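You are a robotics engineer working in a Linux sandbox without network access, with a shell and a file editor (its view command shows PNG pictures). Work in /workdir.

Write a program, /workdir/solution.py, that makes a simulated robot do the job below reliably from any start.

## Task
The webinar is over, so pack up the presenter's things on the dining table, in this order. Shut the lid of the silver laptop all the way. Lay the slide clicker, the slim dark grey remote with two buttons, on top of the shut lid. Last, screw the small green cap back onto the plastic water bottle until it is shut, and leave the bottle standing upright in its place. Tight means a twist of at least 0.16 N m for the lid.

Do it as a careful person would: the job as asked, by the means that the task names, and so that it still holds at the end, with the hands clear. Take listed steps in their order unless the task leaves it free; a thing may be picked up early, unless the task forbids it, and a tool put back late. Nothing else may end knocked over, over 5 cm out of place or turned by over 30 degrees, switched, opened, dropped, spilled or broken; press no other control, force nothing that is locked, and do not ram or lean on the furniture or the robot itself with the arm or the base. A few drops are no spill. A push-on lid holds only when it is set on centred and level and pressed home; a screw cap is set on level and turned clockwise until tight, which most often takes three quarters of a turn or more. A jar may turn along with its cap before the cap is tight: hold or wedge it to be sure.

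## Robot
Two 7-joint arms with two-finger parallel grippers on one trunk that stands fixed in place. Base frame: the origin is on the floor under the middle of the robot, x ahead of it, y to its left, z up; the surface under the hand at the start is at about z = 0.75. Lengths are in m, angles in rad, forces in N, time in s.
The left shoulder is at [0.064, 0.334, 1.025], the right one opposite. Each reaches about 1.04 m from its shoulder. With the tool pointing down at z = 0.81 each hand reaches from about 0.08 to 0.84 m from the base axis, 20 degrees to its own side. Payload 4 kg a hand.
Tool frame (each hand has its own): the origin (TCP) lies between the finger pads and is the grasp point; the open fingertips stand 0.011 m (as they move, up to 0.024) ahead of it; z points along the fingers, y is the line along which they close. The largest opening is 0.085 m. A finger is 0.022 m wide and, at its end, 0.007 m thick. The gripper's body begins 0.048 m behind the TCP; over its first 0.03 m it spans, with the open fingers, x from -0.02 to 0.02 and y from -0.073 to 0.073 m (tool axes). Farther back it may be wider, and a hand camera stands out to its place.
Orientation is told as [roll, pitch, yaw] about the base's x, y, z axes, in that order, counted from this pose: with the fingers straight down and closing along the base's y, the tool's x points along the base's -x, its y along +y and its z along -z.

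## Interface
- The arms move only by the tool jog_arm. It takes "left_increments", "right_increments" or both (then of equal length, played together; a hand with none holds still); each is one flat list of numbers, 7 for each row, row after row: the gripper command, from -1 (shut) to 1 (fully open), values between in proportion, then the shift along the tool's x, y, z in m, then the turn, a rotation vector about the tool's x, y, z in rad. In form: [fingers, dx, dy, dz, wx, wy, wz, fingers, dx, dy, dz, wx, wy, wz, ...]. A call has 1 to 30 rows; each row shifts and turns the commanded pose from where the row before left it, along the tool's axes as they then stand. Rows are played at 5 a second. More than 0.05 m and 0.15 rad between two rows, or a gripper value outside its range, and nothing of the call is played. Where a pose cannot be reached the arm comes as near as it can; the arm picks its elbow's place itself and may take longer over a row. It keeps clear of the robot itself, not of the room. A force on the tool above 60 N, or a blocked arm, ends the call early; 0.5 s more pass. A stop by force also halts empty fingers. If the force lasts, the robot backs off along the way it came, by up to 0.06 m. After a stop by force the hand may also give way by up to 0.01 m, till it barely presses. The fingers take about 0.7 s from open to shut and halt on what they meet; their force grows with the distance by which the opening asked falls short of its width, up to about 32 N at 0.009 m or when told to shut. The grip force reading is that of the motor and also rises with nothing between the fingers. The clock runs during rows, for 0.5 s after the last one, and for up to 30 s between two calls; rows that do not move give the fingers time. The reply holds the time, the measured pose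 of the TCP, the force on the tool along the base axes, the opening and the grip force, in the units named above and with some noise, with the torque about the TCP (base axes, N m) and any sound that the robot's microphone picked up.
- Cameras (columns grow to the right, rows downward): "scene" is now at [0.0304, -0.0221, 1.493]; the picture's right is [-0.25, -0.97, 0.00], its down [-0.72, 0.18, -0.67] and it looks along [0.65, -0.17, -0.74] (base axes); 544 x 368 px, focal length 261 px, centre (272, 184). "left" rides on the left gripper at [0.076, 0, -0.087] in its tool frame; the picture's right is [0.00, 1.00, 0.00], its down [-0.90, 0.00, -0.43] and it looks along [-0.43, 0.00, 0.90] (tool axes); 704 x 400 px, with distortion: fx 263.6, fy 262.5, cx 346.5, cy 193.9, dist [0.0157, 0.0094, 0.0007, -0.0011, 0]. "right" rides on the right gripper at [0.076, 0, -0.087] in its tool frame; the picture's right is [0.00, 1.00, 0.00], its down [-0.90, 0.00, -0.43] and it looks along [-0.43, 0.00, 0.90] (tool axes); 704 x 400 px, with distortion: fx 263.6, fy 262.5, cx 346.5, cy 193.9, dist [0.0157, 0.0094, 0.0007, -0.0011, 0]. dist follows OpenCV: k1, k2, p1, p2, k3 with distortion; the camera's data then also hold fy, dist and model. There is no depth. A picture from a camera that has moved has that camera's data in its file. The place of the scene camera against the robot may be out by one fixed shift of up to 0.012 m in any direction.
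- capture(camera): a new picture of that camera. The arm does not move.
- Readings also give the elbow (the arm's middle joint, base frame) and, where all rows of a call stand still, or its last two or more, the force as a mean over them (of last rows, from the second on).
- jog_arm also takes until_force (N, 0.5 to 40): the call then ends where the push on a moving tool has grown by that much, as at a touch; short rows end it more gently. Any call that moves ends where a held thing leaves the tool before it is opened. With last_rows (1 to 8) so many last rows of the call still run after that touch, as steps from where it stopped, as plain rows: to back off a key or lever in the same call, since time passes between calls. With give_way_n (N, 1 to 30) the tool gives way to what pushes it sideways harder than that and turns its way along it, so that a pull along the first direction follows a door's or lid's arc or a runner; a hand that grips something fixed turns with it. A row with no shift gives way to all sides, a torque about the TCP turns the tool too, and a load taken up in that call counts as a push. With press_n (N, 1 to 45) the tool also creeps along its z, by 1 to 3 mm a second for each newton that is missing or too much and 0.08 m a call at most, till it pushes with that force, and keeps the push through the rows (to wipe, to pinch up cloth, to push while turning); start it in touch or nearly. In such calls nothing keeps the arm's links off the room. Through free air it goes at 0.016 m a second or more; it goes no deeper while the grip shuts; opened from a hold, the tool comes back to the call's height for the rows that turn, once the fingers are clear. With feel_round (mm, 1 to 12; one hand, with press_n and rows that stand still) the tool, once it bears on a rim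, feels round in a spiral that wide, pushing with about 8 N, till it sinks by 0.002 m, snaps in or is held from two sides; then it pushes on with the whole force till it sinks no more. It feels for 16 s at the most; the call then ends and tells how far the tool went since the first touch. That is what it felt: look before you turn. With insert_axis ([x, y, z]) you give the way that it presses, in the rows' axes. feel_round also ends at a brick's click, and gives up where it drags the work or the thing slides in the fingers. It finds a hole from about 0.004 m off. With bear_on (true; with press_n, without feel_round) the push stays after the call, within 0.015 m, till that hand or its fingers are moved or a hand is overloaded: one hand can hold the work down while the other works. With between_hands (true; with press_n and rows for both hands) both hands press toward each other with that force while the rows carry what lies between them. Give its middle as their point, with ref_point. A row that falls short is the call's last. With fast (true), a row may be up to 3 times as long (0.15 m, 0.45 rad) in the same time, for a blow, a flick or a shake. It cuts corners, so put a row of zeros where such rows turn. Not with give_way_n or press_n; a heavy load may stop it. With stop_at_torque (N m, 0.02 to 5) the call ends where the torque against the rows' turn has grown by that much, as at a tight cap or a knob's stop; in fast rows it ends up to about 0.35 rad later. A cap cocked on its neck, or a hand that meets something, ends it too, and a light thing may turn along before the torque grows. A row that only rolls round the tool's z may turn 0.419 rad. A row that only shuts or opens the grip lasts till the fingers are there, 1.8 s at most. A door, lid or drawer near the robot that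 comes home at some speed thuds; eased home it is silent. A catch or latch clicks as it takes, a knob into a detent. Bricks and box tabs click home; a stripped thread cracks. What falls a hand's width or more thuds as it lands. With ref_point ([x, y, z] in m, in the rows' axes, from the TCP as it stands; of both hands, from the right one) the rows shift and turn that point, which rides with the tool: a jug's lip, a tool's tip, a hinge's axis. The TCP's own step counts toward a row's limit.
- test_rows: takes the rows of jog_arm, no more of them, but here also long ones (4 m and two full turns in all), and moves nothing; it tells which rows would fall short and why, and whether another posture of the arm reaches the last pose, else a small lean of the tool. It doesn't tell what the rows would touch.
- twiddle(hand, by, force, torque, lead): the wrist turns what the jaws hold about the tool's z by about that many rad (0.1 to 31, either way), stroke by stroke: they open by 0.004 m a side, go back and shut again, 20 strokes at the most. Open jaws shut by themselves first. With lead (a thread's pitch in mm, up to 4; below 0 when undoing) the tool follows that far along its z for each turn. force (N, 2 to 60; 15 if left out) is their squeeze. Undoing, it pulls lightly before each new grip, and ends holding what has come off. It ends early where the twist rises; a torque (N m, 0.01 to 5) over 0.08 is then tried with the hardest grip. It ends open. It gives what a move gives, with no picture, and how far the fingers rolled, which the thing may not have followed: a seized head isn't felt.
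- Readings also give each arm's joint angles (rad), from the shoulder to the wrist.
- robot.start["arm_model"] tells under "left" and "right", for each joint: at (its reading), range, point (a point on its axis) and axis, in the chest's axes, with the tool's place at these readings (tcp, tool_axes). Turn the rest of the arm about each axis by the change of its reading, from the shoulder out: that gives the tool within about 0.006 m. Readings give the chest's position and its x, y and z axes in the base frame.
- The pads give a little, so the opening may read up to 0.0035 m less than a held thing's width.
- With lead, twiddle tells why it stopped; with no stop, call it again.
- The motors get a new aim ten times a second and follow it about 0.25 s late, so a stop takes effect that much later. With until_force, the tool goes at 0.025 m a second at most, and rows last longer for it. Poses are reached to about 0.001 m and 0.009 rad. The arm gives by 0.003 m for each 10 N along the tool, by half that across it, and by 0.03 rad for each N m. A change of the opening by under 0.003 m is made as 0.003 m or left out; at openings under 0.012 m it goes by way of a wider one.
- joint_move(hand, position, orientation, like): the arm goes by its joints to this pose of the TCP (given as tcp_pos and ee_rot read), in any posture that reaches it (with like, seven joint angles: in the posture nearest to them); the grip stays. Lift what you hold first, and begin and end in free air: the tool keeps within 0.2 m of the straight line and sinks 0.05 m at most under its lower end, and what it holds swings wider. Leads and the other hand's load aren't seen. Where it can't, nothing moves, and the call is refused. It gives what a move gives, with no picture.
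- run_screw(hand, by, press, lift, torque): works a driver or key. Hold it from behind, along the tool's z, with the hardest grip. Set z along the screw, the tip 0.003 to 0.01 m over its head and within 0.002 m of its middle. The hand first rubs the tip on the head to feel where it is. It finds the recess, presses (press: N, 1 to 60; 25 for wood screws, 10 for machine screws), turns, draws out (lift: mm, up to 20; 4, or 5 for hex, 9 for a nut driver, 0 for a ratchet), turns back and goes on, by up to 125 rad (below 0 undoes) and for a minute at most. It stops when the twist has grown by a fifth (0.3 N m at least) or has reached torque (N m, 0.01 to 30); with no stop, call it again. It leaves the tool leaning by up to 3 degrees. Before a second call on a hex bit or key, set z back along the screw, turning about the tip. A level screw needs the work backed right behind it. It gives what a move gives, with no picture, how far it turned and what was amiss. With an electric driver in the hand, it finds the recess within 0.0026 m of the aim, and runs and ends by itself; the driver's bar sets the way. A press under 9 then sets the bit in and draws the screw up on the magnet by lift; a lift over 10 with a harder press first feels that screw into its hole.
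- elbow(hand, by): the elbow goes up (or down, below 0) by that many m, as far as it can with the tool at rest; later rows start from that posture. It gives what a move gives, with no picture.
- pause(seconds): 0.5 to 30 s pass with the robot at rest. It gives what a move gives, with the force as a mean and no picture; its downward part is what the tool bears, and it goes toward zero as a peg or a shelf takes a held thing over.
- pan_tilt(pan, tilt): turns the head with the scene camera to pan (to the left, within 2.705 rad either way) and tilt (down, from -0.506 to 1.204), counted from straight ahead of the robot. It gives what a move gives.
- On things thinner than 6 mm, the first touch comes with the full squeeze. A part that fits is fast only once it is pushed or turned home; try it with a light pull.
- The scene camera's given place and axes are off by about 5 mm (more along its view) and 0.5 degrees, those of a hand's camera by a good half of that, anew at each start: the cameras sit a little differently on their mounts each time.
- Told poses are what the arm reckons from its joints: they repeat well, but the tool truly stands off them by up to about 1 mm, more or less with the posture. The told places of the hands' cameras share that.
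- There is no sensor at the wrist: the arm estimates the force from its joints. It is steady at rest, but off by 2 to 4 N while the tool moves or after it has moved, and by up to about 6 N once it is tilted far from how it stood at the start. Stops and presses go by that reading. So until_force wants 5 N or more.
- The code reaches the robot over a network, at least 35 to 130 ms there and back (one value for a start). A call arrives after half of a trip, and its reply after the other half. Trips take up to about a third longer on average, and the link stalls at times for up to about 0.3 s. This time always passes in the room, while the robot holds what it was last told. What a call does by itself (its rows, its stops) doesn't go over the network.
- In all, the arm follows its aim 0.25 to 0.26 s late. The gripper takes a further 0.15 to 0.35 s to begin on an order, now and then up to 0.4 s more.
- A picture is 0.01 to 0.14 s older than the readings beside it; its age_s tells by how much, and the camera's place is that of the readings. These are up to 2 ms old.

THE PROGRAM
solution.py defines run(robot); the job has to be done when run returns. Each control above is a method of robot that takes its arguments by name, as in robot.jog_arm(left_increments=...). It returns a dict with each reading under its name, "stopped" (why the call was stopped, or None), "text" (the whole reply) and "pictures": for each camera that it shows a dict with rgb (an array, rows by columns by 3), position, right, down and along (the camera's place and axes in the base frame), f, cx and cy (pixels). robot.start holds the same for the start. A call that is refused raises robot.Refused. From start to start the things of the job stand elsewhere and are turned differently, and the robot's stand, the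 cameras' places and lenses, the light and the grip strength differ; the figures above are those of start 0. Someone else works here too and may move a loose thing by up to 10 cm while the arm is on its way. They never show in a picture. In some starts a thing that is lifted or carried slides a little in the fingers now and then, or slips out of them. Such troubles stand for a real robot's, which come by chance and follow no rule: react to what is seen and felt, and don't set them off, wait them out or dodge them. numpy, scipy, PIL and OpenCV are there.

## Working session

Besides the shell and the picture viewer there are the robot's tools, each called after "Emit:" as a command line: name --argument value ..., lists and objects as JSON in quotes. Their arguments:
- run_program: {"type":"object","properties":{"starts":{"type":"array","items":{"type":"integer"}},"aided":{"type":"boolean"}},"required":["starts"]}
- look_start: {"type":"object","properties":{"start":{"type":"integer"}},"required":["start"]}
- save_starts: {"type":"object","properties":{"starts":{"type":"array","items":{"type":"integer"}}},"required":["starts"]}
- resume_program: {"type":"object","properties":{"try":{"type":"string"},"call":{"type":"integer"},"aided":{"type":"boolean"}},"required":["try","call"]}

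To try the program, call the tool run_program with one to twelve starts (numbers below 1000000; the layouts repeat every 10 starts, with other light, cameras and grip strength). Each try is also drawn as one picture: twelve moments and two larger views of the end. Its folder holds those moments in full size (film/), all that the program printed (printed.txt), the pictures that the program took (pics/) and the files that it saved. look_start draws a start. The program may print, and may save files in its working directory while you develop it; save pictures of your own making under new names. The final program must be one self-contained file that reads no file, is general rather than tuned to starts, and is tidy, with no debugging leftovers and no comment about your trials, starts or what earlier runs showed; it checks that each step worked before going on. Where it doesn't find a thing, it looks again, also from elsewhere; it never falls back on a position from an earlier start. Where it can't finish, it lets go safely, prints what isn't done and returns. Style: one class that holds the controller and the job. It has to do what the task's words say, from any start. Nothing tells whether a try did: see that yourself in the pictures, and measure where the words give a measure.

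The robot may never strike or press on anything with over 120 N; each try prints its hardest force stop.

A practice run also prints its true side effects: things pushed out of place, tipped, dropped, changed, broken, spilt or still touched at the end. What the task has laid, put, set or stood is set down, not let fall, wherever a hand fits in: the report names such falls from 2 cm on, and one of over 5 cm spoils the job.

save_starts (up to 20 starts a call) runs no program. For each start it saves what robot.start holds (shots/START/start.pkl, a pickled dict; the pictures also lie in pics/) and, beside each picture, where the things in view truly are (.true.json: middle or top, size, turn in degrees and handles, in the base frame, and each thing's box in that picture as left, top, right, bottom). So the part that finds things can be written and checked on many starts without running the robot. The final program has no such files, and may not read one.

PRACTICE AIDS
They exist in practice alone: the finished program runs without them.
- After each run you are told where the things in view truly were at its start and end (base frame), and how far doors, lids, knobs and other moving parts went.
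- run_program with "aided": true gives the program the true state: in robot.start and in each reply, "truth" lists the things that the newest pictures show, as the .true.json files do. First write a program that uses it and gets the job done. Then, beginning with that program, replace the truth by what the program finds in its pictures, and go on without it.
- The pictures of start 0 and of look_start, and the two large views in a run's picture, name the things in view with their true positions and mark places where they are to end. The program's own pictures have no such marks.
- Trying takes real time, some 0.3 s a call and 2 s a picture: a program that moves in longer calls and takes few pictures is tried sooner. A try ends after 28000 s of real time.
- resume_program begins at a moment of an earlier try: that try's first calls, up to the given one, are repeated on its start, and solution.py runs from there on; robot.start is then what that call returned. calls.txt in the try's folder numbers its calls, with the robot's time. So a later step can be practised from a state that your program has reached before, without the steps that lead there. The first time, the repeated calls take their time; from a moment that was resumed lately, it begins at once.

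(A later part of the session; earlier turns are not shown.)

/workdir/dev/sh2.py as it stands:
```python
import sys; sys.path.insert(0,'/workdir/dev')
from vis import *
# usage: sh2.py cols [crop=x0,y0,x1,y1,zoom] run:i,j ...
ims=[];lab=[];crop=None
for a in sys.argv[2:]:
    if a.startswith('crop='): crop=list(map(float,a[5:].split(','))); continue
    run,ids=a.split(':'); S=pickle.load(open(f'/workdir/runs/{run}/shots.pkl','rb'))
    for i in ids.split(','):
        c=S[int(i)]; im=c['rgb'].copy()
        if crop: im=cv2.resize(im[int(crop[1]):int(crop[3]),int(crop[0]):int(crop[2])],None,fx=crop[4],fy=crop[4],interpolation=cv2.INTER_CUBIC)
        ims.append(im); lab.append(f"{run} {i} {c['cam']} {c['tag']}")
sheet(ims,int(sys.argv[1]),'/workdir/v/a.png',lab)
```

Emit:
run_program --starts '[1,2,4]' --aided true

```text
start 1: the program ran to its end; ended at 170 s after 86 calls; force stops 0; side effects: none; picture: runs/011_start1/film.png
truly, at the start (base frame, m): laptop lid middle [0.695, 0.021, 0.872], turned to 101.5 degrees (shut 0.0, open 105.0); slide clicker middle [0.472, -0.219, 0.759], turned 168.0 degrees; laptop middle [0.767, 0.149, 0.759], turned 151.0 degrees; water bottle middle [0.625, -0.282, 0.856], turned -162.0 degrees; clicker next button middle [0.443, -0.213, 0.768], slid to -0.0 (shut 0.0, open 0.002); clicker back button middle [0.466, -0.218, 0.768], slid to -0.0 (shut 0.0, open 0.002); lid middle [0.5, -0.15, 0.756], turned 0.0 degrees; right mouse button middle [0.419, 0.176, 0.771], slid to -0.0 (shut 0.0, open 0.001); left mouse button middle [0.445, 0.159, 0.771], slid to -0.0 (shut 0.0, open 0.001); computer mouse middle [0.446, 0.189, 0.768], turned 146.0 degrees
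truly, at the end (base frame, m): laptop lid middle [0.765, 0.143, 0.77], turned to -0.0 degrees (shut 0.0, open 105.0); slide clicker middle [0.743, 0.17, 0.782], turned -120.0 degrees; laptop middle [0.768, 0.149, 0.758], turned 151.0 degrees; water bottle middle [0.624, -0.284, 0.856], turned -164.0 degrees; right mouse button middle [0.419, 0.176, 0.771], slid to -0.0 (shut 0.0, open 0.001); computer mouse middle [0.446, 0.189, 0.768], turned 146.0 degrees; mouse pad middle [0.474, 0.202, 0.762], turned 0.0 degrees; left mouse button middle [0.445, 0.159, 0.771], slid to -0.0 (shut 0.0, open 0.001)
truly, parts that move: laptop lid turns from 0 (shut) to 105 (open) degrees: 101.5 at the start, -0 to 101.5 on the way, -0 at the end; clicker next button slides from 0 (shut) to 2 (open) mm: -0 at the start, -0 to -0 on the way, -0 at the end; clicker back button slides from 0 (shut) to 2 (open) mm: -0 at the start, -0 to -0 on the way, -0 at the end; right mouse button slides from 0 (shut) to 1 (open) mm: -0 at the start, -0 to -0 on the way, -0 at the end; left mouse button slides from 0 (shut) to 1 (open) mm: -0 at the start, -0 to -0 on the way, -0 at the end; f10 key slides from 0 (shut) to 2 (open) mm: -0 at the start, -0 to -0 on the way, -0 at the end; quieter key slides from 0 (shut) to 2 (open) mm: -0 at the start, -0 to -0 on the way, -0 at the end; f9 key slides from 0 (shut) to 2 (open) mm: -0 at the start, -0 to -0 on the way, -0 at the end
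0.002, 0.002, -0.515] F [1.9, -2.2, 4.8] Tz -0.02 g 0.0312 29.4
#69 t=130.9 r seat_cap<close_bottle [0.6238, -0.2847, 0.9943] [-0.002, 0.002, -0.504] F [3.6, -1.5, 3.6] Tz -0.03 g 0.0312 29.6
#70 t=131.7 r seat_cap<close_bottle [0.6235, -0.2858, 0.9942] [0.004, -0.005, -0.515] F [1.0, 1.0, 2.6] Tz -0.12 g 0.0312 29.9
#71 t=134.7 r touch_down<seat_cap [0.6234, -0.285, 0.9823] [0.0, -0.003, -0.515] F [2.9, 0.3, 2.1] Tz -0.06 g 0.0312 30.3 stopped in row 12 (right hand): FORCE
#72 t=137.0 r screw_cap<close_bottle [0.6234, -0.2846, 0.9816] [-0.004, -0.002, -1.716] F [1.6, -0.8, 6.8] Tz -0.09 g 0.0312 30.4
#73 t=139.8 r screw_cap<close_bottle [0.6233, -0.2846, 0.981] [-0.012, 0.002, -2.922] F [-1.3, -1.3, 4.8] Tz -0.02 g 0.0312 29.8
#74 t=142.2 r screw_cap<close_bottle [0.624, -0.2848, 0.9803] [-0.016, 0.002, 2.17] F [-1.2, 0.5, 4.7] Tz -0.05 g 0.0312 29.8
#75 t=145.1 r screw_cap<close_bottle [0.6243, -0.2851, 0.9799] [-0.019, -0.002, 1.454] F [0.8, -1.7, 6.0] Tz -0.02 g 0.0317 29.7
#76 t=147.6 r screw_cap<close_bottle [0.6242, -0.2858, 0.9797] [-0.021, -0.005, 1.061] F [2.1, -1.6, 2.5] Tz -0.34 g 0.0317 30.0 stopped in row 8 (right hand): the torque grew by the amount asked
#77 t=148.6 r screw_cap<close_bottle [0.6246, -0.2857, 0.9797] [-0.021, -0.005, 1.026] F [2.4, -3.5, 3.3] Tz 0.36 g 0.0317 29.7
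The cap is tight after 0.76 turns, at 0.41 N m.
#78 t=149.8 r fingers<release [0.6245, -0.2856, 0.9797] [-0.019, -0.005, 1.025] F [1.8, -1.1, 2.6] Tz -0.08 g 0.0544 0.1
#79 t=151.1 r to_height<close_bottle [0.6242, -0.2853, 1.0433] [-0.019, -0.005, 1.025] F [3.4, -2.3, 4.2] Tz -0.13 g 0.0544 0.0
#80 t=152.5 l fingers<release [0.6259, -0.2842, 0.8407] [-0.005, 1.374, 2.302] F [-2.5, -4.9, -0.1] Tz 0.82 g 0.0848 0.1
#81 t=155.2 l leave_bottle<close_bottle [0.528, -0.1764, 0.8702] [-0.006, 1.372, 2.302] F [-3.2, -1.5, -0.2] Tz 0.55 g 0.0848 0.1
#82 t=160.8 l leave_bottle<close_bottle [0.4204, 0.3595, 1.1498] [0.003, -0.004, -3.056] F [-1.3, -1.0, 0.1] Tz 0.22 g 0.0848 0.0
#84 pic17 right close_bottle<_main s=[0.743, 0.17, 0.782],-120.0,0 w=[0.624, -0.284, 0.856],-164.0,0 l=[0.624, -0.284, 0.96],-126.0,0 [0.6244, -0.2853, 1.0429]
      match_cap [ 0.626  -0.2837] 0.979 0.4s
The laptop is shut, the clicker lies on it and the bottle is closed.
#85 t=169.1 r travel<go_to [0.3192, -0.5418, 1.1715] [0.002, 0.0, -1.688] F [2.1, -3.1, 3.9] Tz -0.11 g 0.0851 0.0
#86 t=170.1 r travel<go_to [0.2989, -0.5591, 1.1798] [0.004, 0.002, -1.45] F [2.5, -0.9, 4.4] Tz -0.01 g 0.0851 0.1

start 2: the program ran to its end; ended at 359 s after 172 calls; force stops 0; side effects: none; picture: runs/011_start2/film.png
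truly, at the start (base frame, m): laptop lid middle [0.645, 0.021, 0.872], turned to 101.5 degrees (shut 0.0, open 105.0); slide clicker middle [0.373, 0.01, 0.759], turned -48.0 degrees; laptop middle [0.717, 0.149, 0.759], turned 151.0 degrees; water bottle middle [0.504, -0.447, 0.856], turned -140.0 degrees; clicker back button middle [0.377, 0.006, 0.768], slid to -0.0 (shut 0.0, open 0.002); left mouse button middle [0.395, 0.159, 0.771], slid to -0.0 (shut 0.0, open 0.001); mouse wheel middle [0.382, 0.168, 0.772], turned to 0.0 degrees (shut 0.0, open 360.0); right mouse button middle [0.369, 0.176, 0.771], slid to -0.0 (shut 0.0, open 0.001); clicker next button middle [0.393, -0.012, 0.768], slid to -0.0 (shut 0.0, open 0.002); lid middle [0.45, -0.15, 0.756], turned 0.0 degrees; computer mouse middle [0.396, 0.189, 0.768], turned 146.0 degrees; mouse pad middle [0.424, 0.202, 0.762], turned 0.0 degrees; power key middle [0.56, 0.133, 0.765], slid to -0.0 (shut 0.0, open 0.002); louder key middle [0.578, 0.123, 0.765], slid to -0.0 (shut 0.0, open 0.002); delete key middle [0.573, 0.145, 0.765], slid to -0.0 (shut 0.0, open 0.002)
truly, at the end (base frame, m): laptop lid middle [0.715, 0.143, 0.77], turned to -0.0 degrees (shut 0.0, open 105.0); slide clicker middle [0.718, 0.138, 0.782], turned -30.0 degrees; laptop middle [0.718, 0.149, 0.758], turned 151.0 degrees; water bottle middle [0.504, -0.447, 0.856], turned -140.0 degrees; mouse pad middle [0.424, 0.202, 0.762], turned 0.0 degrees; computer mouse middle [0.396, 0.189, 0.768], turned 146.0 degrees; right mouse button middle [0.369, 0.176, 0.771], slid to -0.0 (shut 0.0, open 0.001); left mouse button middle [0.395, 0.159, 0.771], slid to -0.0 (shut 0.0, open 0.001)
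truly, parts that move: laptop lid turns from 0 (shut) to 105 (open) degrees: 101.5 at the start, -0 to 101.5 on the way, -0 at the end; clicker back button slides from 0 (shut) to 2 (open) mm: -0 at the start, -0 to -0 on the way, -0 at the end; left mouse button slides from 0 (shut) to 1 (open) mm: -0 at the start, -0 to -0 on the way, -0 at the end; mouse wheel turns from 0 (shut) to 360 (open) degrees: 0 at the start, 0 to 0 on the way, 0 at the end; right mouse button slides from 0 (shut) to 1 (open) mm: -0 at the start, -0 to -0 on the way, -0 at the end; clicker next button slides from 0 (shut) to 2 (open) mm: -0 at the start, -0 to -0 on the way, -0 at the end; power key slides from 0 (shut) to 2 (open) mm: -0 at the start, -0 to -0 on the way, -0 at the end; louder key slides from 0 (shut) to 2 (open) mm: -0 at the start, -0 to -0 on the way, -0 at the end

      match_cap [ 0.5434 -0.5044] 0.915 0.4s
      match_ring [ 0.5242 -0.5215] 0.0 0.2s
#155 t=316.6 r travel<hover_over_neck [0.5434, -0.5011, 1.0209] [-0.004, -0.002, 2.218] F [0.4, -0.6, -0.5] Tz -0.11 g 0.0315 27.0
#157 pic38 right see_neck<hover_over_neck s=[0.718, 0.138, 0.782],-30.0,0 w=[0.504, -0.447, 0.856],-140.0,0 l=[0.544, -0.502, 1.001],113.0,0 [0.5434, -0.5014, 1.0209]
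      match_cap [ 0.5431 -0.4998] 0.903 0.4s
      match_ring [ 0.5437 -0.501 ] 0.133 0.4s
#158 t=323.9 r hover_over_neck<close_bottle [0.5434, -0.5019, 1.0193] [-0.006, -0.001, -0.925] F [0.8, 0.0, -0.3] Tz -0.01 g 0.0315 26.7
#160 pic39 right see_neck<hover_over_neck s=[0.718, 0.138, 0.782],-30.0,0 w=[0.504, -0.447, 0.856],-140.0,0 l=[0.543, -0.502, 1.0],-68.0,0 [0.5435, -0.5017, 1.0192]
      match_cap [ 0.5431 -0.5044] 0.918 0.4s
      match_ring [ 0.5237 -0.521 ] 0.0 0.2s
#161 t=331.9 r travel<hover_over_neck [0.5432, -0.5019, 1.0188] [-0.005, -0.005, 2.225] F [0.5, 0.0, -0.3] Tz -0.04 g 0.0315 26.0
#163 pic40 right see_neck<hover_over_neck s=[0.718, 0.138, 0.782],-30.0,0 w=[0.504, -0.447, 0.856],-140.0,0 l=[0.543, -0.502, 0.999],113.0,0 [0.5431, -0.5021, 1.0188]
      match_cap [ 0.5427 -0.5007] 0.903 0.3s
      match_ring [ 0.5442 -0.5018] 0.133 0.4s
#164 t=339.2 r hover_over_neck<close_bottle [0.544, -0.5009, 1.0185] [-0.002, 0.003, -0.93] F [1.6, 1.3, -1.1] Tz 0.14 g 0.0315 26.7
#166 pic41 right see_neck<hover_over_neck s=[0.718, 0.138, 0.782],-30.0,0 w=[0.504, -0.447, 0.856],-140.0,0 l=[0.544, -0.501, 0.999],-68.0,0 [0.5441, -0.5011, 1.0184]
      match_cap [ 0.5443 -0.5035] 0.896 0.4s
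      match_ring [ 0.5242 -0.5218] 0.0 0.2s
Trouble: the bottle's neck is not to be seen.
#167 t=341.9 r to_height<let_go [0.544, -0.5009, 1.0231] [0.0, 0.0, -0.929] F [1.6, 1.4, -2.0] Tz -0.09 g 0.0315 27.0
#168 t=346.6 r travel<set_down [0.4391, -0.1604, 0.8215] [0.004, 0.002, -2.719] F [0.8, 0.0, 0.1] Tz 0.0 g 0.0315 26.8
#169 t=351.4 r touch_down<set_down [0.4389, -0.1606, 0.7757] [0.002, 0.002, -2.716] F [1.3, 0.3, 0.4] Tz -0.01 g 0.0315 26.4 stopped in row 21 (right hand): FORCE
#170 t=352.8 r fingers<release [0.439, -0.1606, 0.7757] [0.002, 0.002, -2.716] F [1.5, 0.3, -0.2] Tz -0.02 g 0.0549 0.1
#171 t=354.6 r to_height<set_down [0.4391, -0.1602, 0.8776] [0.002, 0.004, -2.716] F [0.3, 0.7, -0.5] Tz -0.05 g 0.0549 0.0
Not done: screwing the cap onto the bottle.
#172 t=358.9 r travel<go_to [0.3006, -0.5593, 1.1799] [-0.007, -0.004, -1.449] F [-0.3, 1.3, 0.6] Tz 0.07 g 0.0851 0.0

start 4: the program ran to its end; ended at 177 s after 85 calls; force stops 0; side effects: none; picture: runs/011_start4/film.png
truly, at the start (base frame, m): laptop lid middle [0.645, 0.071, 0.872], turned to 101.5 degrees (shut 0.0, open 105.0); slide clicker middle [0.531, -0.075, 0.759], turned 46.0 degrees; laptop middle [0.717, 0.199, 0.759], turned 151.0 degrees; water bottle middle [0.668, -0.239, 0.856], turned 54.0 degrees; left mouse button middle [0.395, 0.209, 0.771], slid to -0.0 (shut 0.0, open 0.001); right mouse button middle [0.369, 0.226, 0.771], slid to -0.0 (shut 0.0, open 0.001); computer mouse middle [0.396, 0.239, 0.768], turned 146.0 degrees
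truly, at the end (base frame, m): laptop lid middle [0.715, 0.193, 0.77], turned to -0.0 degrees (shut 0.0, open 105.0); slide clicker middle [0.713, 0.192, 0.782], turned 61.0 degrees; laptop middle [0.718, 0.199, 0.758], turned 151.0 degrees; water bottle middle [0.668, -0.239, 0.856], turned 52.0 degrees; computer mouse middle [0.396, 0.239, 0.768], turned 146.0 degrees; mouse pad middle [0.424, 0.252, 0.762], turned 0.0 degrees; right mouse button middle [0.369, 0.226, 0.771], slid to -0.0 (shut 0.0, open 0.001); left mouse button middle [0.395, 0.209, 0.771], slid to -0.0 (shut 0.0, open 0.001)
truly, parts that move: laptop lid turns from 0 (shut) to 105 (open) degrees: 101.5 at the start, -0 to 101.5 on the way, -0 at the end; left mouse button slides from 0 (shut) to 1 (open) mm: -0 at the start, -0 to -0 on the way, -0 at the end; right mouse button slides from 0 (shut) to 1 (open) mm: -0 at the start, -0 to -0 on the way, -0 at the end; power key slides from 0 (shut) to 2 (open) mm: -0 at the start, -0 to -0 on the way, -0 at the end; backslash key slides from 0 (shut) to 2 (open) mm: -0 at the start, -0 to -0 on the way, -0 at the end; clicker next button slides from 0 (shut) to 2 (open) mm: -0 at the start, -0 to -0 on the way, -0 at the end; clicker back button slides from 0 (shut) to 2 (open) mm: -0 at the start, -0 to -0 on the way, -0 at the end; f10 key slides from 0 (shut) to 2 (open) mm: -0 at the start, -0 to -0 on the way, -0 at the end
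, -0.2356, 1.0184]
      match_cap [ 0.6671 -0.2344] 0.835 0.4s
      match_ring [ 0.6679 -0.2383] 0.303 0.1s
#68 t=137.9 r seat_cap<close_bottle [0.667, -0.2396, 0.9938] [0.0, 0.0, -0.427] F [1.1, 0.1, 0.1] Tz 0.04 g 0.0312 36.3
#69 t=138.7 r seat_cap<close_bottle [0.668, -0.2394, 0.9943] [0.0, 0.0, -0.427] F [1.3, -0.9, -0.2] Tz 0.02 g 0.0312 35.9
#70 t=142.1 r touch_down<seat_cap [0.6684, -0.2397, 0.9815] [-0.002, -0.002, -0.427] F [1.1, 0.1, -0.3] Tz 0.11 g 0.0312 36.0 stopped in row 13 (right hand): FORCE
#71 t=144.4 r screw_cap<close_bottle [0.6682, -0.2401, 0.9806] [-0.002, 0.0, -1.626] F [2.0, -0.7, 6.4] Tz 0.0 g 0.0312 35.3
#72 t=146.8 r screw_cap<close_bottle [0.668, -0.2398, 0.9796] [-0.005, 0.002, -2.822] F [1.6, 0.1, 7.1] Tz 0.09 g 0.0312 35.7
#73 t=149.2 r screw_cap<close_bottle [0.6687, -0.2397, 0.9792] [-0.002, 0.0, 2.262] F [-1.8, 1.4, 5.3] Tz 0.0 g 0.0312 35.6
#74 t=152.6 r screw_cap<close_bottle [0.6684, -0.2396, 0.9787] [-0.002, 0.002, 1.541] F [0.0, -0.2, 5.0] Tz 0.19 g 0.0312 35.5
#75 t=155.0 r screw_cap<close_bottle [0.6681, -0.2398, 0.9782] [0.002, -0.002, 1.112] F [1.6, 0.2, 0.8] Tz 0.0 g 0.0312 35.8 stopped in row 9 (right hand): the torque grew by the amount asked
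#76 t=155.9 r screw_cap<close_bottle [0.668, -0.2397, 0.9782] [0.002, -0.002, 1.075] F [0.7, -0.2, 1.1] Tz 0.76 g 0.0312 35.5
The cap is tight after 0.76 turns, at 0.76 N m.
#77 t=157.2 r fingers<release [0.668, -0.2397, 0.9782] [0.002, 0.0, 1.067] F [0.5, 0.0, 0.6] Tz -0.01 g 0.054 0.0
#78 t=158.6 r to_height<close_bottle [0.6681, -0.2395, 1.0433] [0.002, -0.002, 1.067] F [-1.0, 0.2, 0.7] Tz -0.04 g 0.054 0.1
#79 t=159.8 l fingers<release [0.6678, -0.2396, 0.8404] [0.003, 1.365, 2.374] F [0.7, 1.3, 1.1] Tz -0.46 g 0.0852 0.0
#80 t=162.6 l leave_bottle<close_bottle [0.5621, -0.1377, 0.871] [0.002, 1.363, 2.374] F [-0.2, 2.3, -1.3] Tz -0.47 g 0.0852 0.0
#81 t=167.6 l leave_bottle<close_bottle [0.4203, 0.3599, 1.1497] [0.002, 0.004, -3.056] F [-1.0, -0.9, 0.1] Tz 0.08 g 0.0852 0.1
#83 pic17 right close_bottle<_main s=[0.713, 0.192, 0.782],61.0,0 w=[0.668, -0.239, 0.856],52.0,0 l=[0.668, -0.239, 0.96],-116.0,0 [0.6681, -0.2395, 1.043]
      match_cap [ 0.6652 -0.241 ] 0.98 0.3s
The laptop is shut, the clicker lies on it and the bottle is closed.
#84 t=176.0 r travel<go_to [0.323, -0.5395, 1.1721] [0.005, 0.004, -1.679] F [-0.5, -0.1, -0.7] Tz -0.01 g 0.0852 0.1
#85 t=177.0 r travel<go_to [0.2997, -0.5595, 1.181] [0.0, 0.0, -1.443] F [-0.5, -0.8, 0.4] Tz -0.06 g 0.0852 0.1
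```

```bash
cd /workdir; cat > dev/log.sh <<'E'
#!/bin/bash
# usage: log.sh run from to
sed -n "${2:-1},${3:-400}p" /workdir/runs/$1/printed.txt | cut -c1-${4:-190}
E
chmod +x dev/log.sh; dev/log.sh 011_start2 1 100 | grep -v "match_clicker\|shut_laptop" | cut -c1-170; python3 dev/sh2.py 2 011_start2:3,4,0,1,2,12
```

```text
#1 t=1.0 r to_height<survey [0.4036, -0.2201, 1.1502] [0.0, 0.0, 0.0] F [0.0, -0.1, -0.2] Tz 0.02 g 0.0851 0.0
#2 t=2.5 r travel<go_to [0.4202, -0.3003, 1.2] [0.002, 0.004, -0.452] F [1.8, 0.8, -2.0] Tz 0.04 g 0.0851 0.1
#4 pic3 right survey<_main s=[0.373, 0.01, 0.759],-48.0,0 w=[0.504, -0.447, 0.856],-140.0,0 l=[0.45, -0.15, 0.756],0.0,0 [0.42, -0.3001, 1.2]
#5 t=4.6 l to_height<survey [0.3684, 0.076, 1.1552] [-0.001, -0.002, 0.0] F [-0.2, 0.3, 0.4] Tz -0.01 g 0.0851 0.1
#6 t=6.7 l travel<go_to [0.4701, 0.2506, 1.2003] [-0.004, 0.002, 0.354] F [0.5, 1.1, -1.1] Tz 0.02 g 0.0851 0.0
#8 pic4 left survey<_main s=[0.373, 0.01, 0.759],-48.0,0 w=[0.504, -0.447, 0.856],-140.0,0 l=[0.45, -0.15, 0.756],0.0,0 [0.4701, 0.2502, 1.2004]
      match_bottle [ 0.508 -0.452] 0.799 4.7s
      match_laptop [0.7211 0.1427 2.6301] 0.905 1.6s
      match_cap [ 0.4509 -0.1521] 0.984 0.4s
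      match_laptop [0.7179 0.1377 2.629 ] 0.861 0.9s
#17 t=42.5 r travel<go_to [0.3001, -0.5591, 1.1805] [0.0, -0.004, -1.45] F [0.6, 0.3, -0.3] Tz -0.08 g 0.0851 0.1
#18 t=46.5 l travel<pick [0.3746, 0.01, 0.8721] [-0.002, 0.002, 2.293] F [-0.5, 3.3, -2.2] Tz 0.09 g 0.056 0.0
#20 pic6 left look_again<pick s=[0.373, 0.01, 0.759],-48.0,0 w=[0.504, -0.447, 0.856],-140.0,0 l=[0.45, -0.15, 0.756],0.0,0 [0.3746, 0.0098, 0.8725]
#21 t=50.8 l travel<pick [0.3752, 0.0099, 0.8025] [0.0, -0.005, 2.3] F [0.0, 0.3, 0.1] Tz 0.05 g 0.056 0.1
#23 pic7 left look_again<pick s=[0.403, -0.055, 0.759],-50.0,0 w=[0.504, -0.447, 0.856],-140.0,0 l=[0.45, -0.15, 0.756],0.0,0 [0.3753, 0.01, 0.803]
#24 t=55.6 l to_height<pick [0.3752, 0.0108, 0.8732] [0.0, -0.002, 2.299] F [-0.4, 0.1, -2.2] Tz -0.09 g 0.056 0.0
#25 t=56.7 l travel<pick [0.4046, -0.0568, 0.8722] [-0.003, -0.005, 2.25] F [-0.2, 0.0, -1.8] Tz -0.01 g 0.056 0.2
#27 pic8 left look_again<pick s=[0.403, -0.055, 0.759],-50.0,0 w=[0.504, -0.447, 0.856],-140.0,0 l=[0.45, -0.15, 0.756],0.0,0 [0.4051, -0.0559, 0.8723]
#28 t=61.2 l travel<pick [0.4054, -0.0542, 0.8029] [-0.002, -0.002, 2.251] F [-0.1, -0.9, 0.1] Tz -0.08 g 0.056 0.1
#30 pic9 left look_again<pick s=[0.403, -0.055, 0.759],-50.0,0 w=[0.504, -0.447, 0.856],-140.0,0 l=[0.45, -0.15, 0.756],0.0,0 [0.4049, -0.0546, 0.8032]
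#31 t=65.2 l pick<fetch [0.4048, -0.0556, 0.8029] [-0.002, -0.002, 2.259] F [-1.5, -0.9, -0.8] Tz -0.09 g 0.056 0.0
#32 t=69.0 l touch_down<pick [0.404, -0.0558, 0.7702] [0.0, -0.002, 2.259] F [-0.4, 1.1, 0.6] Tz 0.2 g 0.056 0.0 stopped in row 16 (left hand): FORCE
#33 t=69.8 l to_height<pick [0.4038, -0.0558, 0.7761] [-0.002, 0.0, 2.259] F [-0.7, -1.9, 1.2] Tz -0.08 g 0.056 0.1
#34 t=71.5 l fingers<grasp [0.4038, -0.0558, 0.7763] [-0.002, -0.002, 2.259] F [-0.6, -1.6, 1.4] Tz -0.09 g 0.0339 26.9
#35 t=72.9 l to_height<set_down [0.4041, -0.0553, 0.822] [-0.002, 0.0, 2.259] F [-1.5, 0.4, -2.0] Tz -0.06 g 0.0339 27.1
#36 t=76.7 l travel<set_down [0.7184, 0.1366, 0.8194] [0.0, 0.001, 2.625] F [-1.5, 0.1, 0.4] Tz 0.03 g 0.0339 26.6
#37 t=79.6 l touch_down<set_down [0.7182, 0.1364, 0.799] [0.002, 0.0, 2.625] F [-1.3, 0.0, 0.4] Tz 0.07 g 0.0339 26.4 stopped in row 11 (left hand): FORCE
#38 t=80.8 l fingers<release [0.7182, 0.1364, 0.799] [0.002, 0.0, 2.625] F [-1.2, 0.2, 0.0] Tz 0.05 g 0.056 0.1
#39 t=82.4 l to_height<set_down [0.7181, 0.137, 0.8982] [0.002, 0.0, 2.627] F [0.3, -1.4, -1.2] Tz 0.08 g 0.056 0.1
#41 pic10 left look_again<lay_clicker s=[0.718, 0.138, 0.782],-30.0,0 w=[0.504, -0.447, 0.856],-140.0,0 l=[0.45, -0.15, 0.756],0.0,0 [0.7183, 0.1371, 0.8986]
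#42 t=89.4 l travel<go_to [0.4197, 0.3593, 1.1502] [-0.009, 0.002, 0.883] F [-0.8, 0.8, -1.0] Tz -0.13 g 0.0851 0.1
#43 t=93.8 r travel<pick [0.4501, -0.1537, 0.8729] [-0.003, -0.002, -1.409] F [1.0, 1.0, -0.5] Tz 0.09 g 0.0542 0.1
#45 pic11 right look_again<pick s=[0.718, 0.138, 0.782],-30.0,0 w=[0.504, -0.447, 0.856],-140.0,0 l=[0.45, -0.15, 0.756],0.0,0 [0.4502, -0.1536, 0.873]
      match_cap [ 0.4485 -0.1516] 0.981 0.3s
      match_cap [ 0.4474 -0.1437] 0.615 0.4s
#46 t=96.8 r travel<pick [0.448, -0.1517, 0.7978] [-0.002, 0.0, -1.398] F [0.6, 0.8, -0.8] Tz 0.1 g 0.0542 0.1
#48 pic12 right look_again<pick s=[0.718, 0.138, 0.782],-30.0,0 w=[0.504, -0.447, 0.856],-140.0,0 l=[0.45, -0.15, 0.756],0.0,0 [0.448, -0.1517, 0.798]
      match_cap [ 0.4489 -0.1516] 0.974 0.4s
      match_cap [ 0.4501 -0.139 ] 0.318 0.4s
#49 t=100.5 r pick<fetch [0.4498, -0.1506, 0.7982] [0.002, 0.003, -1.398] F [0.3, 0.3, -0.8] Tz 0.04 g 0.0542 0.1
#50 t=103.8 r touch_down<pick [0.4494, -0.1505, 0.7701] [0.0, 0.002, -1.398] F [-0.4, 0.7, 0.6] Tz -0.02 g 0.0542 0.1 stopped in row 14 (right hand): FORCE
#51 t=104.6 r to_height<pick [0.4491, -0.1508, 0.7757] [0.002, 0.003, -1.4] F [-0.4, 0.2, -2.0] Tz -0.13 g 0.0542 0.1
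#52 t=106.0 r fingers<grasp [0.449, -0.1508, 0.7757] [0.002, 0.003, -1.4] F [-0.3, 0.2, -2.0] Tz -0.13 g 0.0311 27.4
#53 t=107.6 r fingers<release [0.449, -0.1508, 0.7757] [0.002, 0.003, -1.4] F [-0.3, 0.2, -2.0] Tz -0.12 g 0.0542 0.0
#54 t=110.6 r take_cap<close_bottle [0.4496, -0.1507, 0.7761] [0.002, 0.0, -2.976] F [0.7, 0.7, -1.1] Tz 0.03 g 0.0542 0.0
#55 t=112.5 r fingers<grasp [0.4497, -0.1506, 0.776] [0.002, 0.0, -2.974] F [0.6, 0.9, -0.9] Tz 0.05 g 0.0315 27.5
#57 pic13 right take_cap<close_bottle s=[0.718, 0.138, 0.782],-30.0,0 w=[0.504, -0.447, 0.856],-140.0,0 l=[0.449, -0.15, 0.757],0.0,0 [0.4497, -0.1506, 0.7761]
      match_cap [ 0.4477 -0.1505] 0.913 0.4s
#58 t=115.6 r to_height<take_cap [0.4489, -0.1511, 0.8166] [0.0, 0.0, -2.976] F [0.8, -0.7, -1.5] Tz -0.12 g 0.0315 26.2
#59 t=119.9 r travel<hover_over_neck [0.5099, -0.4523, 1.017] [-0.005, -0.003, 2.3] F [0.7, 1.2, -0.4] Tz -0.04 g 0.0315 26.7
#61 pic14 right see_neck<hover_over_neck s=[0.718, 0.138, 0.782],-30.0,0 w=[0.504, -0.447, 0.856],-140.0,0 l=[0.51, -0.451, 0.998],-58.0,0 [0.5099, -0.4517, 1.0172]
      match_cap [ 0.5093 -0.4501] 0.918 0.4s
      match_ring [ 0.531  -0.4765] 0.199 0.4s
#62 t=123.1 r travel<hover_over_neck [0.5307, -0.4768, 1.0173] [0.0, 0.0, 2.258] F [0.4, 1.0, -1.1] Tz -0.05 g 0.0315 27.6
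#64 pic15 right see_neck<hover_over_neck s=[0.718, 0.138, 0.782],-30.0,0 w=[0.504, -0.447, 0.856],-140.0,0 l=[0.53, -0.476, 0.999],-61.0,0 [0.5305, -0.4765, 1.0186]
      match_cap [ 0.5299 -0.475 ] 0.955 0.4s
      match_ring [ 0.537  -0.4873] 0.194 0.4s
#65 t=126.0 r travel<hover_over_neck [0.5368, -0.4879, 1.0185] [0.0, 0.002, 2.241] F [0.7, 0.8, -0.1] Tz -0.05 g 0.0315 26.1
#67 pic16 right see_neck<hover_over_neck s=[0.718, 0.138, 0.782],-30.0,0 w=[0.504, -0.447, 0.856],-140.0,0 l=[0.537, -0.487, 0.999],-61.0,0 [0.5367, -0.4875, 1.0187]
      match_cap [ 0.5361 -0.4857] 0.936 0.4s
      match_ring [ 0.5392 -0.4908] 0.157 0.4s
#68 t=133.3 r hover_over_neck<close_bottle [0.5371, -0.4882, 1.0181] [-0.003, 0.005, -0.901] F [-0.7, -0.3, -0.6] Tz -0.08 g 0.0315 26.8
#70 pic17 right see_neck<hover_over_neck s=[0.718, 0.138, 0.782],-30.0,0 w=[0.504, -0.447, 0.856],-140.0,0 l=[0.538, -0.488, 0.999],119.0,0 [0.5372, -0.4881, 1.0183]
      match_cap [ 0.5375 -0.491 ] 0.893 0.4s
      match_ring [ 0.5192 -0.4713] 0.023 0.2s
#71 t=141.3 r travel<hover_over_neck [0.5392, -0.49, 1.019] [0.0, 0.004, 2.243] F [0.9, 0.7, -2.3] Tz -0.04 g 0.0315 26.6
#73 pic18 right see_neck<hover_over_neck s=[0.718, 0.138, 0.782],-30.0,0 w=[0.504, -0.447, 0.856],-140.0,0 l=[0.539, -0.489, 0.999],-61.0,0 [0.5393, -0.49, 1.0187]
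      match_cap [ 0.5383 -0.4878] 0.851 0.4s
      match_ring [ 0.5425 -0.4953] 0.133 0.4s
#74 t=148.6 r hover_over_neck<close_bottle [0.5394, -0.4901, 1.0185] [0.0, -0.007, -0.918] F [1.1, -0.4, -0.9] Tz 0.05 g 0.0315 26.2
#76 pic19 right see_neck<hover_over_neck s=[0.718, 0.138, 0.782],-30.0,0 w=[0.504, -0.447, 0.856],-140.0,0 l=[0.54, -0.49, 0.999],118.0,0 [0.5395, -0.49, 1.0184]
      match_cap [ 0.5399 -0.4925] 0.887 0.4s
      match_ring [ 0.5225 -0.5153] 0.0 0.2s
Trouble: the bottle's neck is not to be seen.
#77 t=151.3 r to_height<let_go [0.5394, -0.4894, 1.0229] [-0.002, -0.007, -0.917] F [1.0, 0.1, -2.4] Tz -0.03 g 0.0315 26.2
#78 t=155.8 r travel<set_down [0.4392, -0.1603, 0.8222] [0.002, 0.0, -2.718] F [1.9, 0.4, 0.0] Tz -0.03 g 0.0315 26.7
#79 t=160.7 r touch_down<set_down [0.4393, -0.1597, 0.7758] [0.002, 0.0, -2.716] F [1.1, 0.7, 0.3] Tz 0.06 g 0.0315 27.0 stopped in row 21 (right hand): FORCE
#80 t=161.9 r fingers<release [0.4393, -0.1597, 0.7758] [0.002, 0.0, -2.716] F [1.3, 0.7, -0.3] Tz 0.05 g 0.0549 0.0
#81 t=163.5 r to_height<set_down [0.4388, -0.1608, 0.8769] [0.002, 0.001, -2.716] F [0.5, 0.0, -1.4] Tz -0.02 g 0.0549 0.1
#82 t=164.6 r travel<pick [0.4399, -0.1599, 0.8722] [-0.005, 0.003, -2.663] F [1.6, 0.6, -0.5] Tz 0.01 g 0.0542 0.1
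#84 pic20 right look_again<pick s=[0.718, 0.138, 0.782],-30.0,0 w=[0.504, -0.447, 0.856],-140.0,0 l=[0.439, -0.16, 0.756],15.0,0 [0.4402, -0.1595, 0.8723]
```

View /workdir/v/a.png

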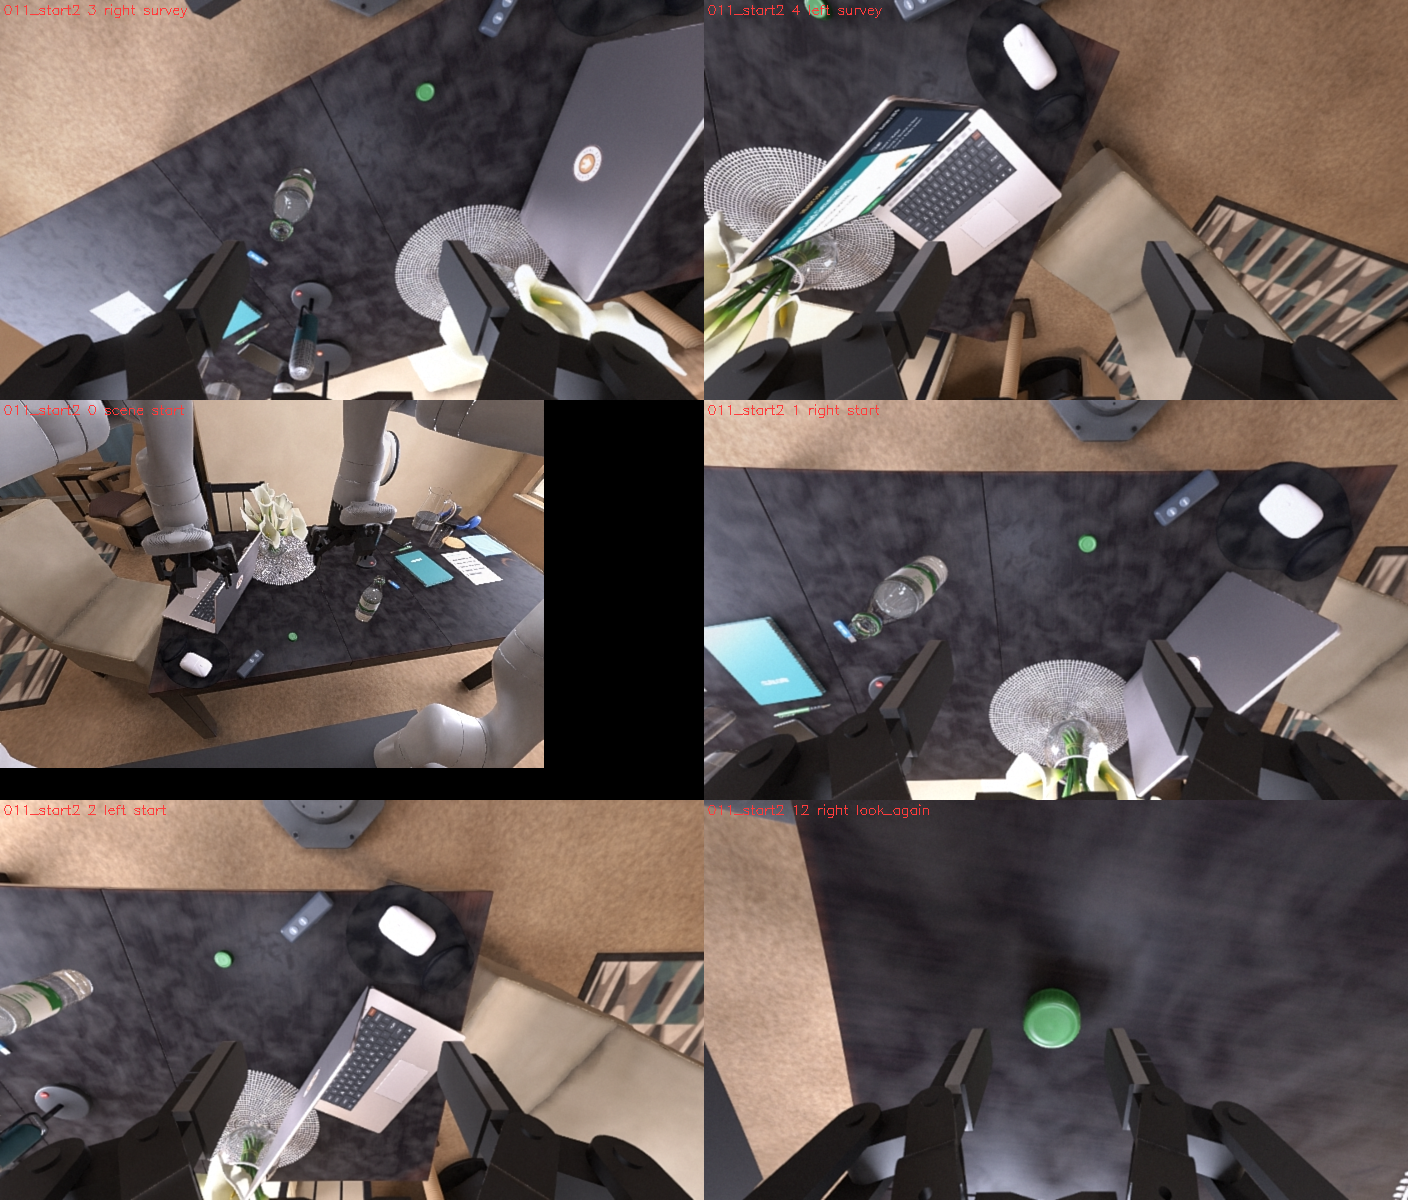

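```bash
cd /workdir && python3 dev/sh2.py 4 crop=270,70,430,290,2 011_start2:14,15 011_start1:12,13,14,15,16 011_start4:13; dev/log.sh 011_start1 48 90 | cut -c1-200
```

```text
      match_cap [ 0.4984 -0.1452] 0.316 0.5s
#42 t=87.2 r pick<fetch [0.4988, -0.1531, 0.7987] [-0.003, 0.0, -1.448] F [2.7, -1.1, 1.8] Tz 0.04 g 0.0544 0.0
#43 t=90.4 r touch_down<pick [0.4983, -0.1528, 0.77] [-0.003, 0.0, -1.448] F [2.0, 0.5, 5.0] Tz 0.11 g 0.0541 0.1 stopped in row 13 (right hand): FORCE
#44 t=91.2 r to_height<pick [0.4994, -0.1534, 0.7765] [-0.003, 0.0, -1.448] F [2.2, -2.2, 1.9] Tz -0.09 g 0.0544 0.1
#45 t=92.5 r fingers<grasp [0.4995, -0.1533, 0.7766] [-0.003, 0.0, -1.448] F [2.3, -2.3, 1.8] Tz -0.08 g 0.0312 29.7
#46 t=93.7 r fingers<release [0.4995, -0.1533, 0.7766] [-0.001, 0.0, -1.448] F [2.3, -2.4, 1.9] Tz -0.08 g 0.0544 0.2
#47 t=96.7 r take_cap<close_bottle [0.4986, -0.153, 0.7759] [-0.002, -0.003, -3.023] F [4.0, -1.0, 5.0] Tz -0.11 g 0.0544 0.1
#48 t=98.6 r fingers<grasp [0.4987, -0.1531, 0.7761] [0.0, -0.003, -3.023] F [3.9, -0.9, 5.0] Tz -0.11 g 0.0312 29.3
#50 pic11 right take_cap<close_bottle s=[0.743, 0.17, 0.782],-120.0,0 w=[0.625, -0.282, 0.856],-162.0,0 l=[0.5, -0.153, 0.756],0.0,0 [0.4987, -0.1531, 0.7761]
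      match_cap [ 0.4964 -0.1535] 0.837 0.5s
#51 t=101.6 r to_height<take_cap [0.4991, -0.1533, 0.8166] [-0.002, -0.003, -3.023] F [0.3, -0.7, 4.6] Tz -0.14 g 0.0312 30.1
#52 t=105.1 r travel<hover_over_neck [0.6283, -0.2868, 1.0189] [0.0, 0.004, 2.634] F [1.9, -0.5, 3.5] Tz 0.05 g 0.0312 29.3
#54 pic12 right see_neck<hover_over_neck s=[0.743, 0.17, 0.782],-120.0,0 w=[0.625, -0.282, 0.856],-162.0,0 l=[0.629, -0.287, 1.0],-36.0,0 [0.6279, -0.2864, 1.019]
      match_cap [ 0.6262 -0.2857] 0.775 0.4s
      match_ring [ 0.622  -0.2805] 0.218 0.4s
#55 t=112.2 r hover_over_neck<close_bottle [0.6281, -0.287, 1.0189] [0.0, 0.002, -0.515] F [3.4, 0.3, 3.6] Tz 0.06 g 0.0312 29.5
#57 pic13 right see_neck<hover_over_neck s=[0.743, 0.17, 0.782],-120.0,0 w=[0.625, -0.282, 0.856],-162.0,0 l=[0.628, -0.286, 1.0],144.0,0 [0.6282, -0.2869, 1.0189]
      match_cap [ 0.6303 -0.2906] 0.77 0.4s
      match_ring [ 0.6277 -0.2865] 0.33 0.2s
#58 t=119.1 l hold_bottle<close_bottle [0.5251, -0.1758, 0.8687] [0.009, 1.37, 2.328] F [-1.7, -3.4, -1.5] Tz 0.51 g 0.0851 0.1
#59 t=121.1 l hold_bottle<close_bottle [0.5811, -0.2367, 0.8528] [0.005, 1.368, 2.316] F [-2.4, -2.4, -2.5] Tz 0.55 g 0.0851 0.1
#61 pic14 right see_neck<hold_bottle s=[0.743, 0.17, 0.782],-120.0,0 w=[0.625, -0.282, 0.856],-162.0,0 l=[0.628, -0.286, 1.0],144.0,0 [0.6281, -0.287, 1.019]
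      match_cap [ 0.6303 -0.2907] 0.768 0.4s
      match_ring [ 0.6279 -0.2865] 0.322 0.1s
#62 t=124.4 l hold_bottle<close_bottle [0.6248, -0.2838, 0.8398] [0.0, 1.37, 2.312] F [-2.4, -3.8, -1.5] Tz 0.54 g 0.0851 0.1
#64 pic15 right see_neck<hold_bottle s=[0.743, 0.17, 0.782],-120.0,0 w=[0.625, -0.282, 0.856],-162.0,0 l=[0.628, -0.286, 1.0],144.0,0 [0.6282, -0.2869, 1.0189]
      match_cap [ 0.6303 -0.2906] 0.772 0.4s
      match_ring [ 0.6279 -0.2865] 0.345 0.1s
#65 t=127.2 l fingers<grasp [0.6258, -0.2831, 0.8404] [-0.004, 1.37, 2.311] F [-2.4, -2.4, -0.3] Tz 0.59 g 0.0632 18.3
#67 pic16 right see_neck<seat_cap s=[0.743, 0.17, 0.782],-120.0,0 w=[0.624, -0.284, 0.857],-163.0,0 l=[0.628, -0.286, 1.0],144.0,0 [0.6281, -0.2869, 1.019]
      match_cap [ 0.6303 -0.2906] 0.759 0.4s
      match_ring [ 0.6269 -0.2885] 0.314 0.1s
#68 t=130.1 r seat_cap<close_bottle [0.6239, -0.286, 0.9954] [-0.002, 0.002, -0.515] F [1.9, -2.2, 4.8] Tz -0.02 g 0.0312 29.4
#69 t=130.9 r seat_cap<close_bottle [0.6238, -0.2847, 0.9943] [-0.002, 0.002, -0.504] F [3.6, -1.5, 3.6] Tz -0.03 g 0.0312 29.6
#70 t=131.7 r seat_cap<close_bottle [0.6235, -0.2858, 0.9942] [0.004, -0.005, -0.515] F [1.0, 1.0, 2.6] Tz -0.12 g 0.0312 29.9
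#71 t=134.7 r touch_down<seat_cap [0.6234, -0.285, 0.9823] [0.0, -0.003, -0.515] F [2.9, 0.3, 2.1] Tz -0.06 g 0.0312 30.3 stopped in row 12 (right hand): FORCE
#72 t=137.0 r screw_cap<close_bottle [0.6234, -0.2846, 0.9816] [-0.004, -0.002, -1.716] F [1.6, -0.8, 6.8] Tz -0.09 g 0.0312 30.4
#73 t=139.8 r screw_cap<close_bottle [0.6233, -0.2846, 0.981] [-0.012, 0.002, -2.922] F [-1.3, -1.3, 4.8] Tz -0.02 g 0.0312 29.8
#74 t=142.2 r screw_cap<close_bottle [0.624, -0.2848, 0.9803] [-0.016, 0.002, 2.17] F [-1.2, 0.5, 4.7] Tz -0.05 g 0.0312 29.8
#75 t=145.1 r screw_cap<close_bottle [0.6243, -0.2851, 0.9799] [-0.019, -0.002, 1.454] F [0.8, -1.7, 6.0] Tz -0.02 g 0.0317 29.7
#76 t=147.6 r screw_cap<close_bottle [0.6242, -0.2858, 0.9797] [-0.021, -0.005, 1.061] F [2.1, -1.6, 2.5] Tz -0.34 g 0.0317 30.0 stopped in row 8 (right hand): the torque grew by the amount 
#77 t=148.6 r screw_cap<close_bottle [0.6246, -0.2857, 0.9797] [-0.021, -0.005, 1.026] F [2.4, -3.5, 3.3] Tz 0.36 g 0.0317 29.7
The cap is tight after 0.76 turns, at 0.41 N m.
```

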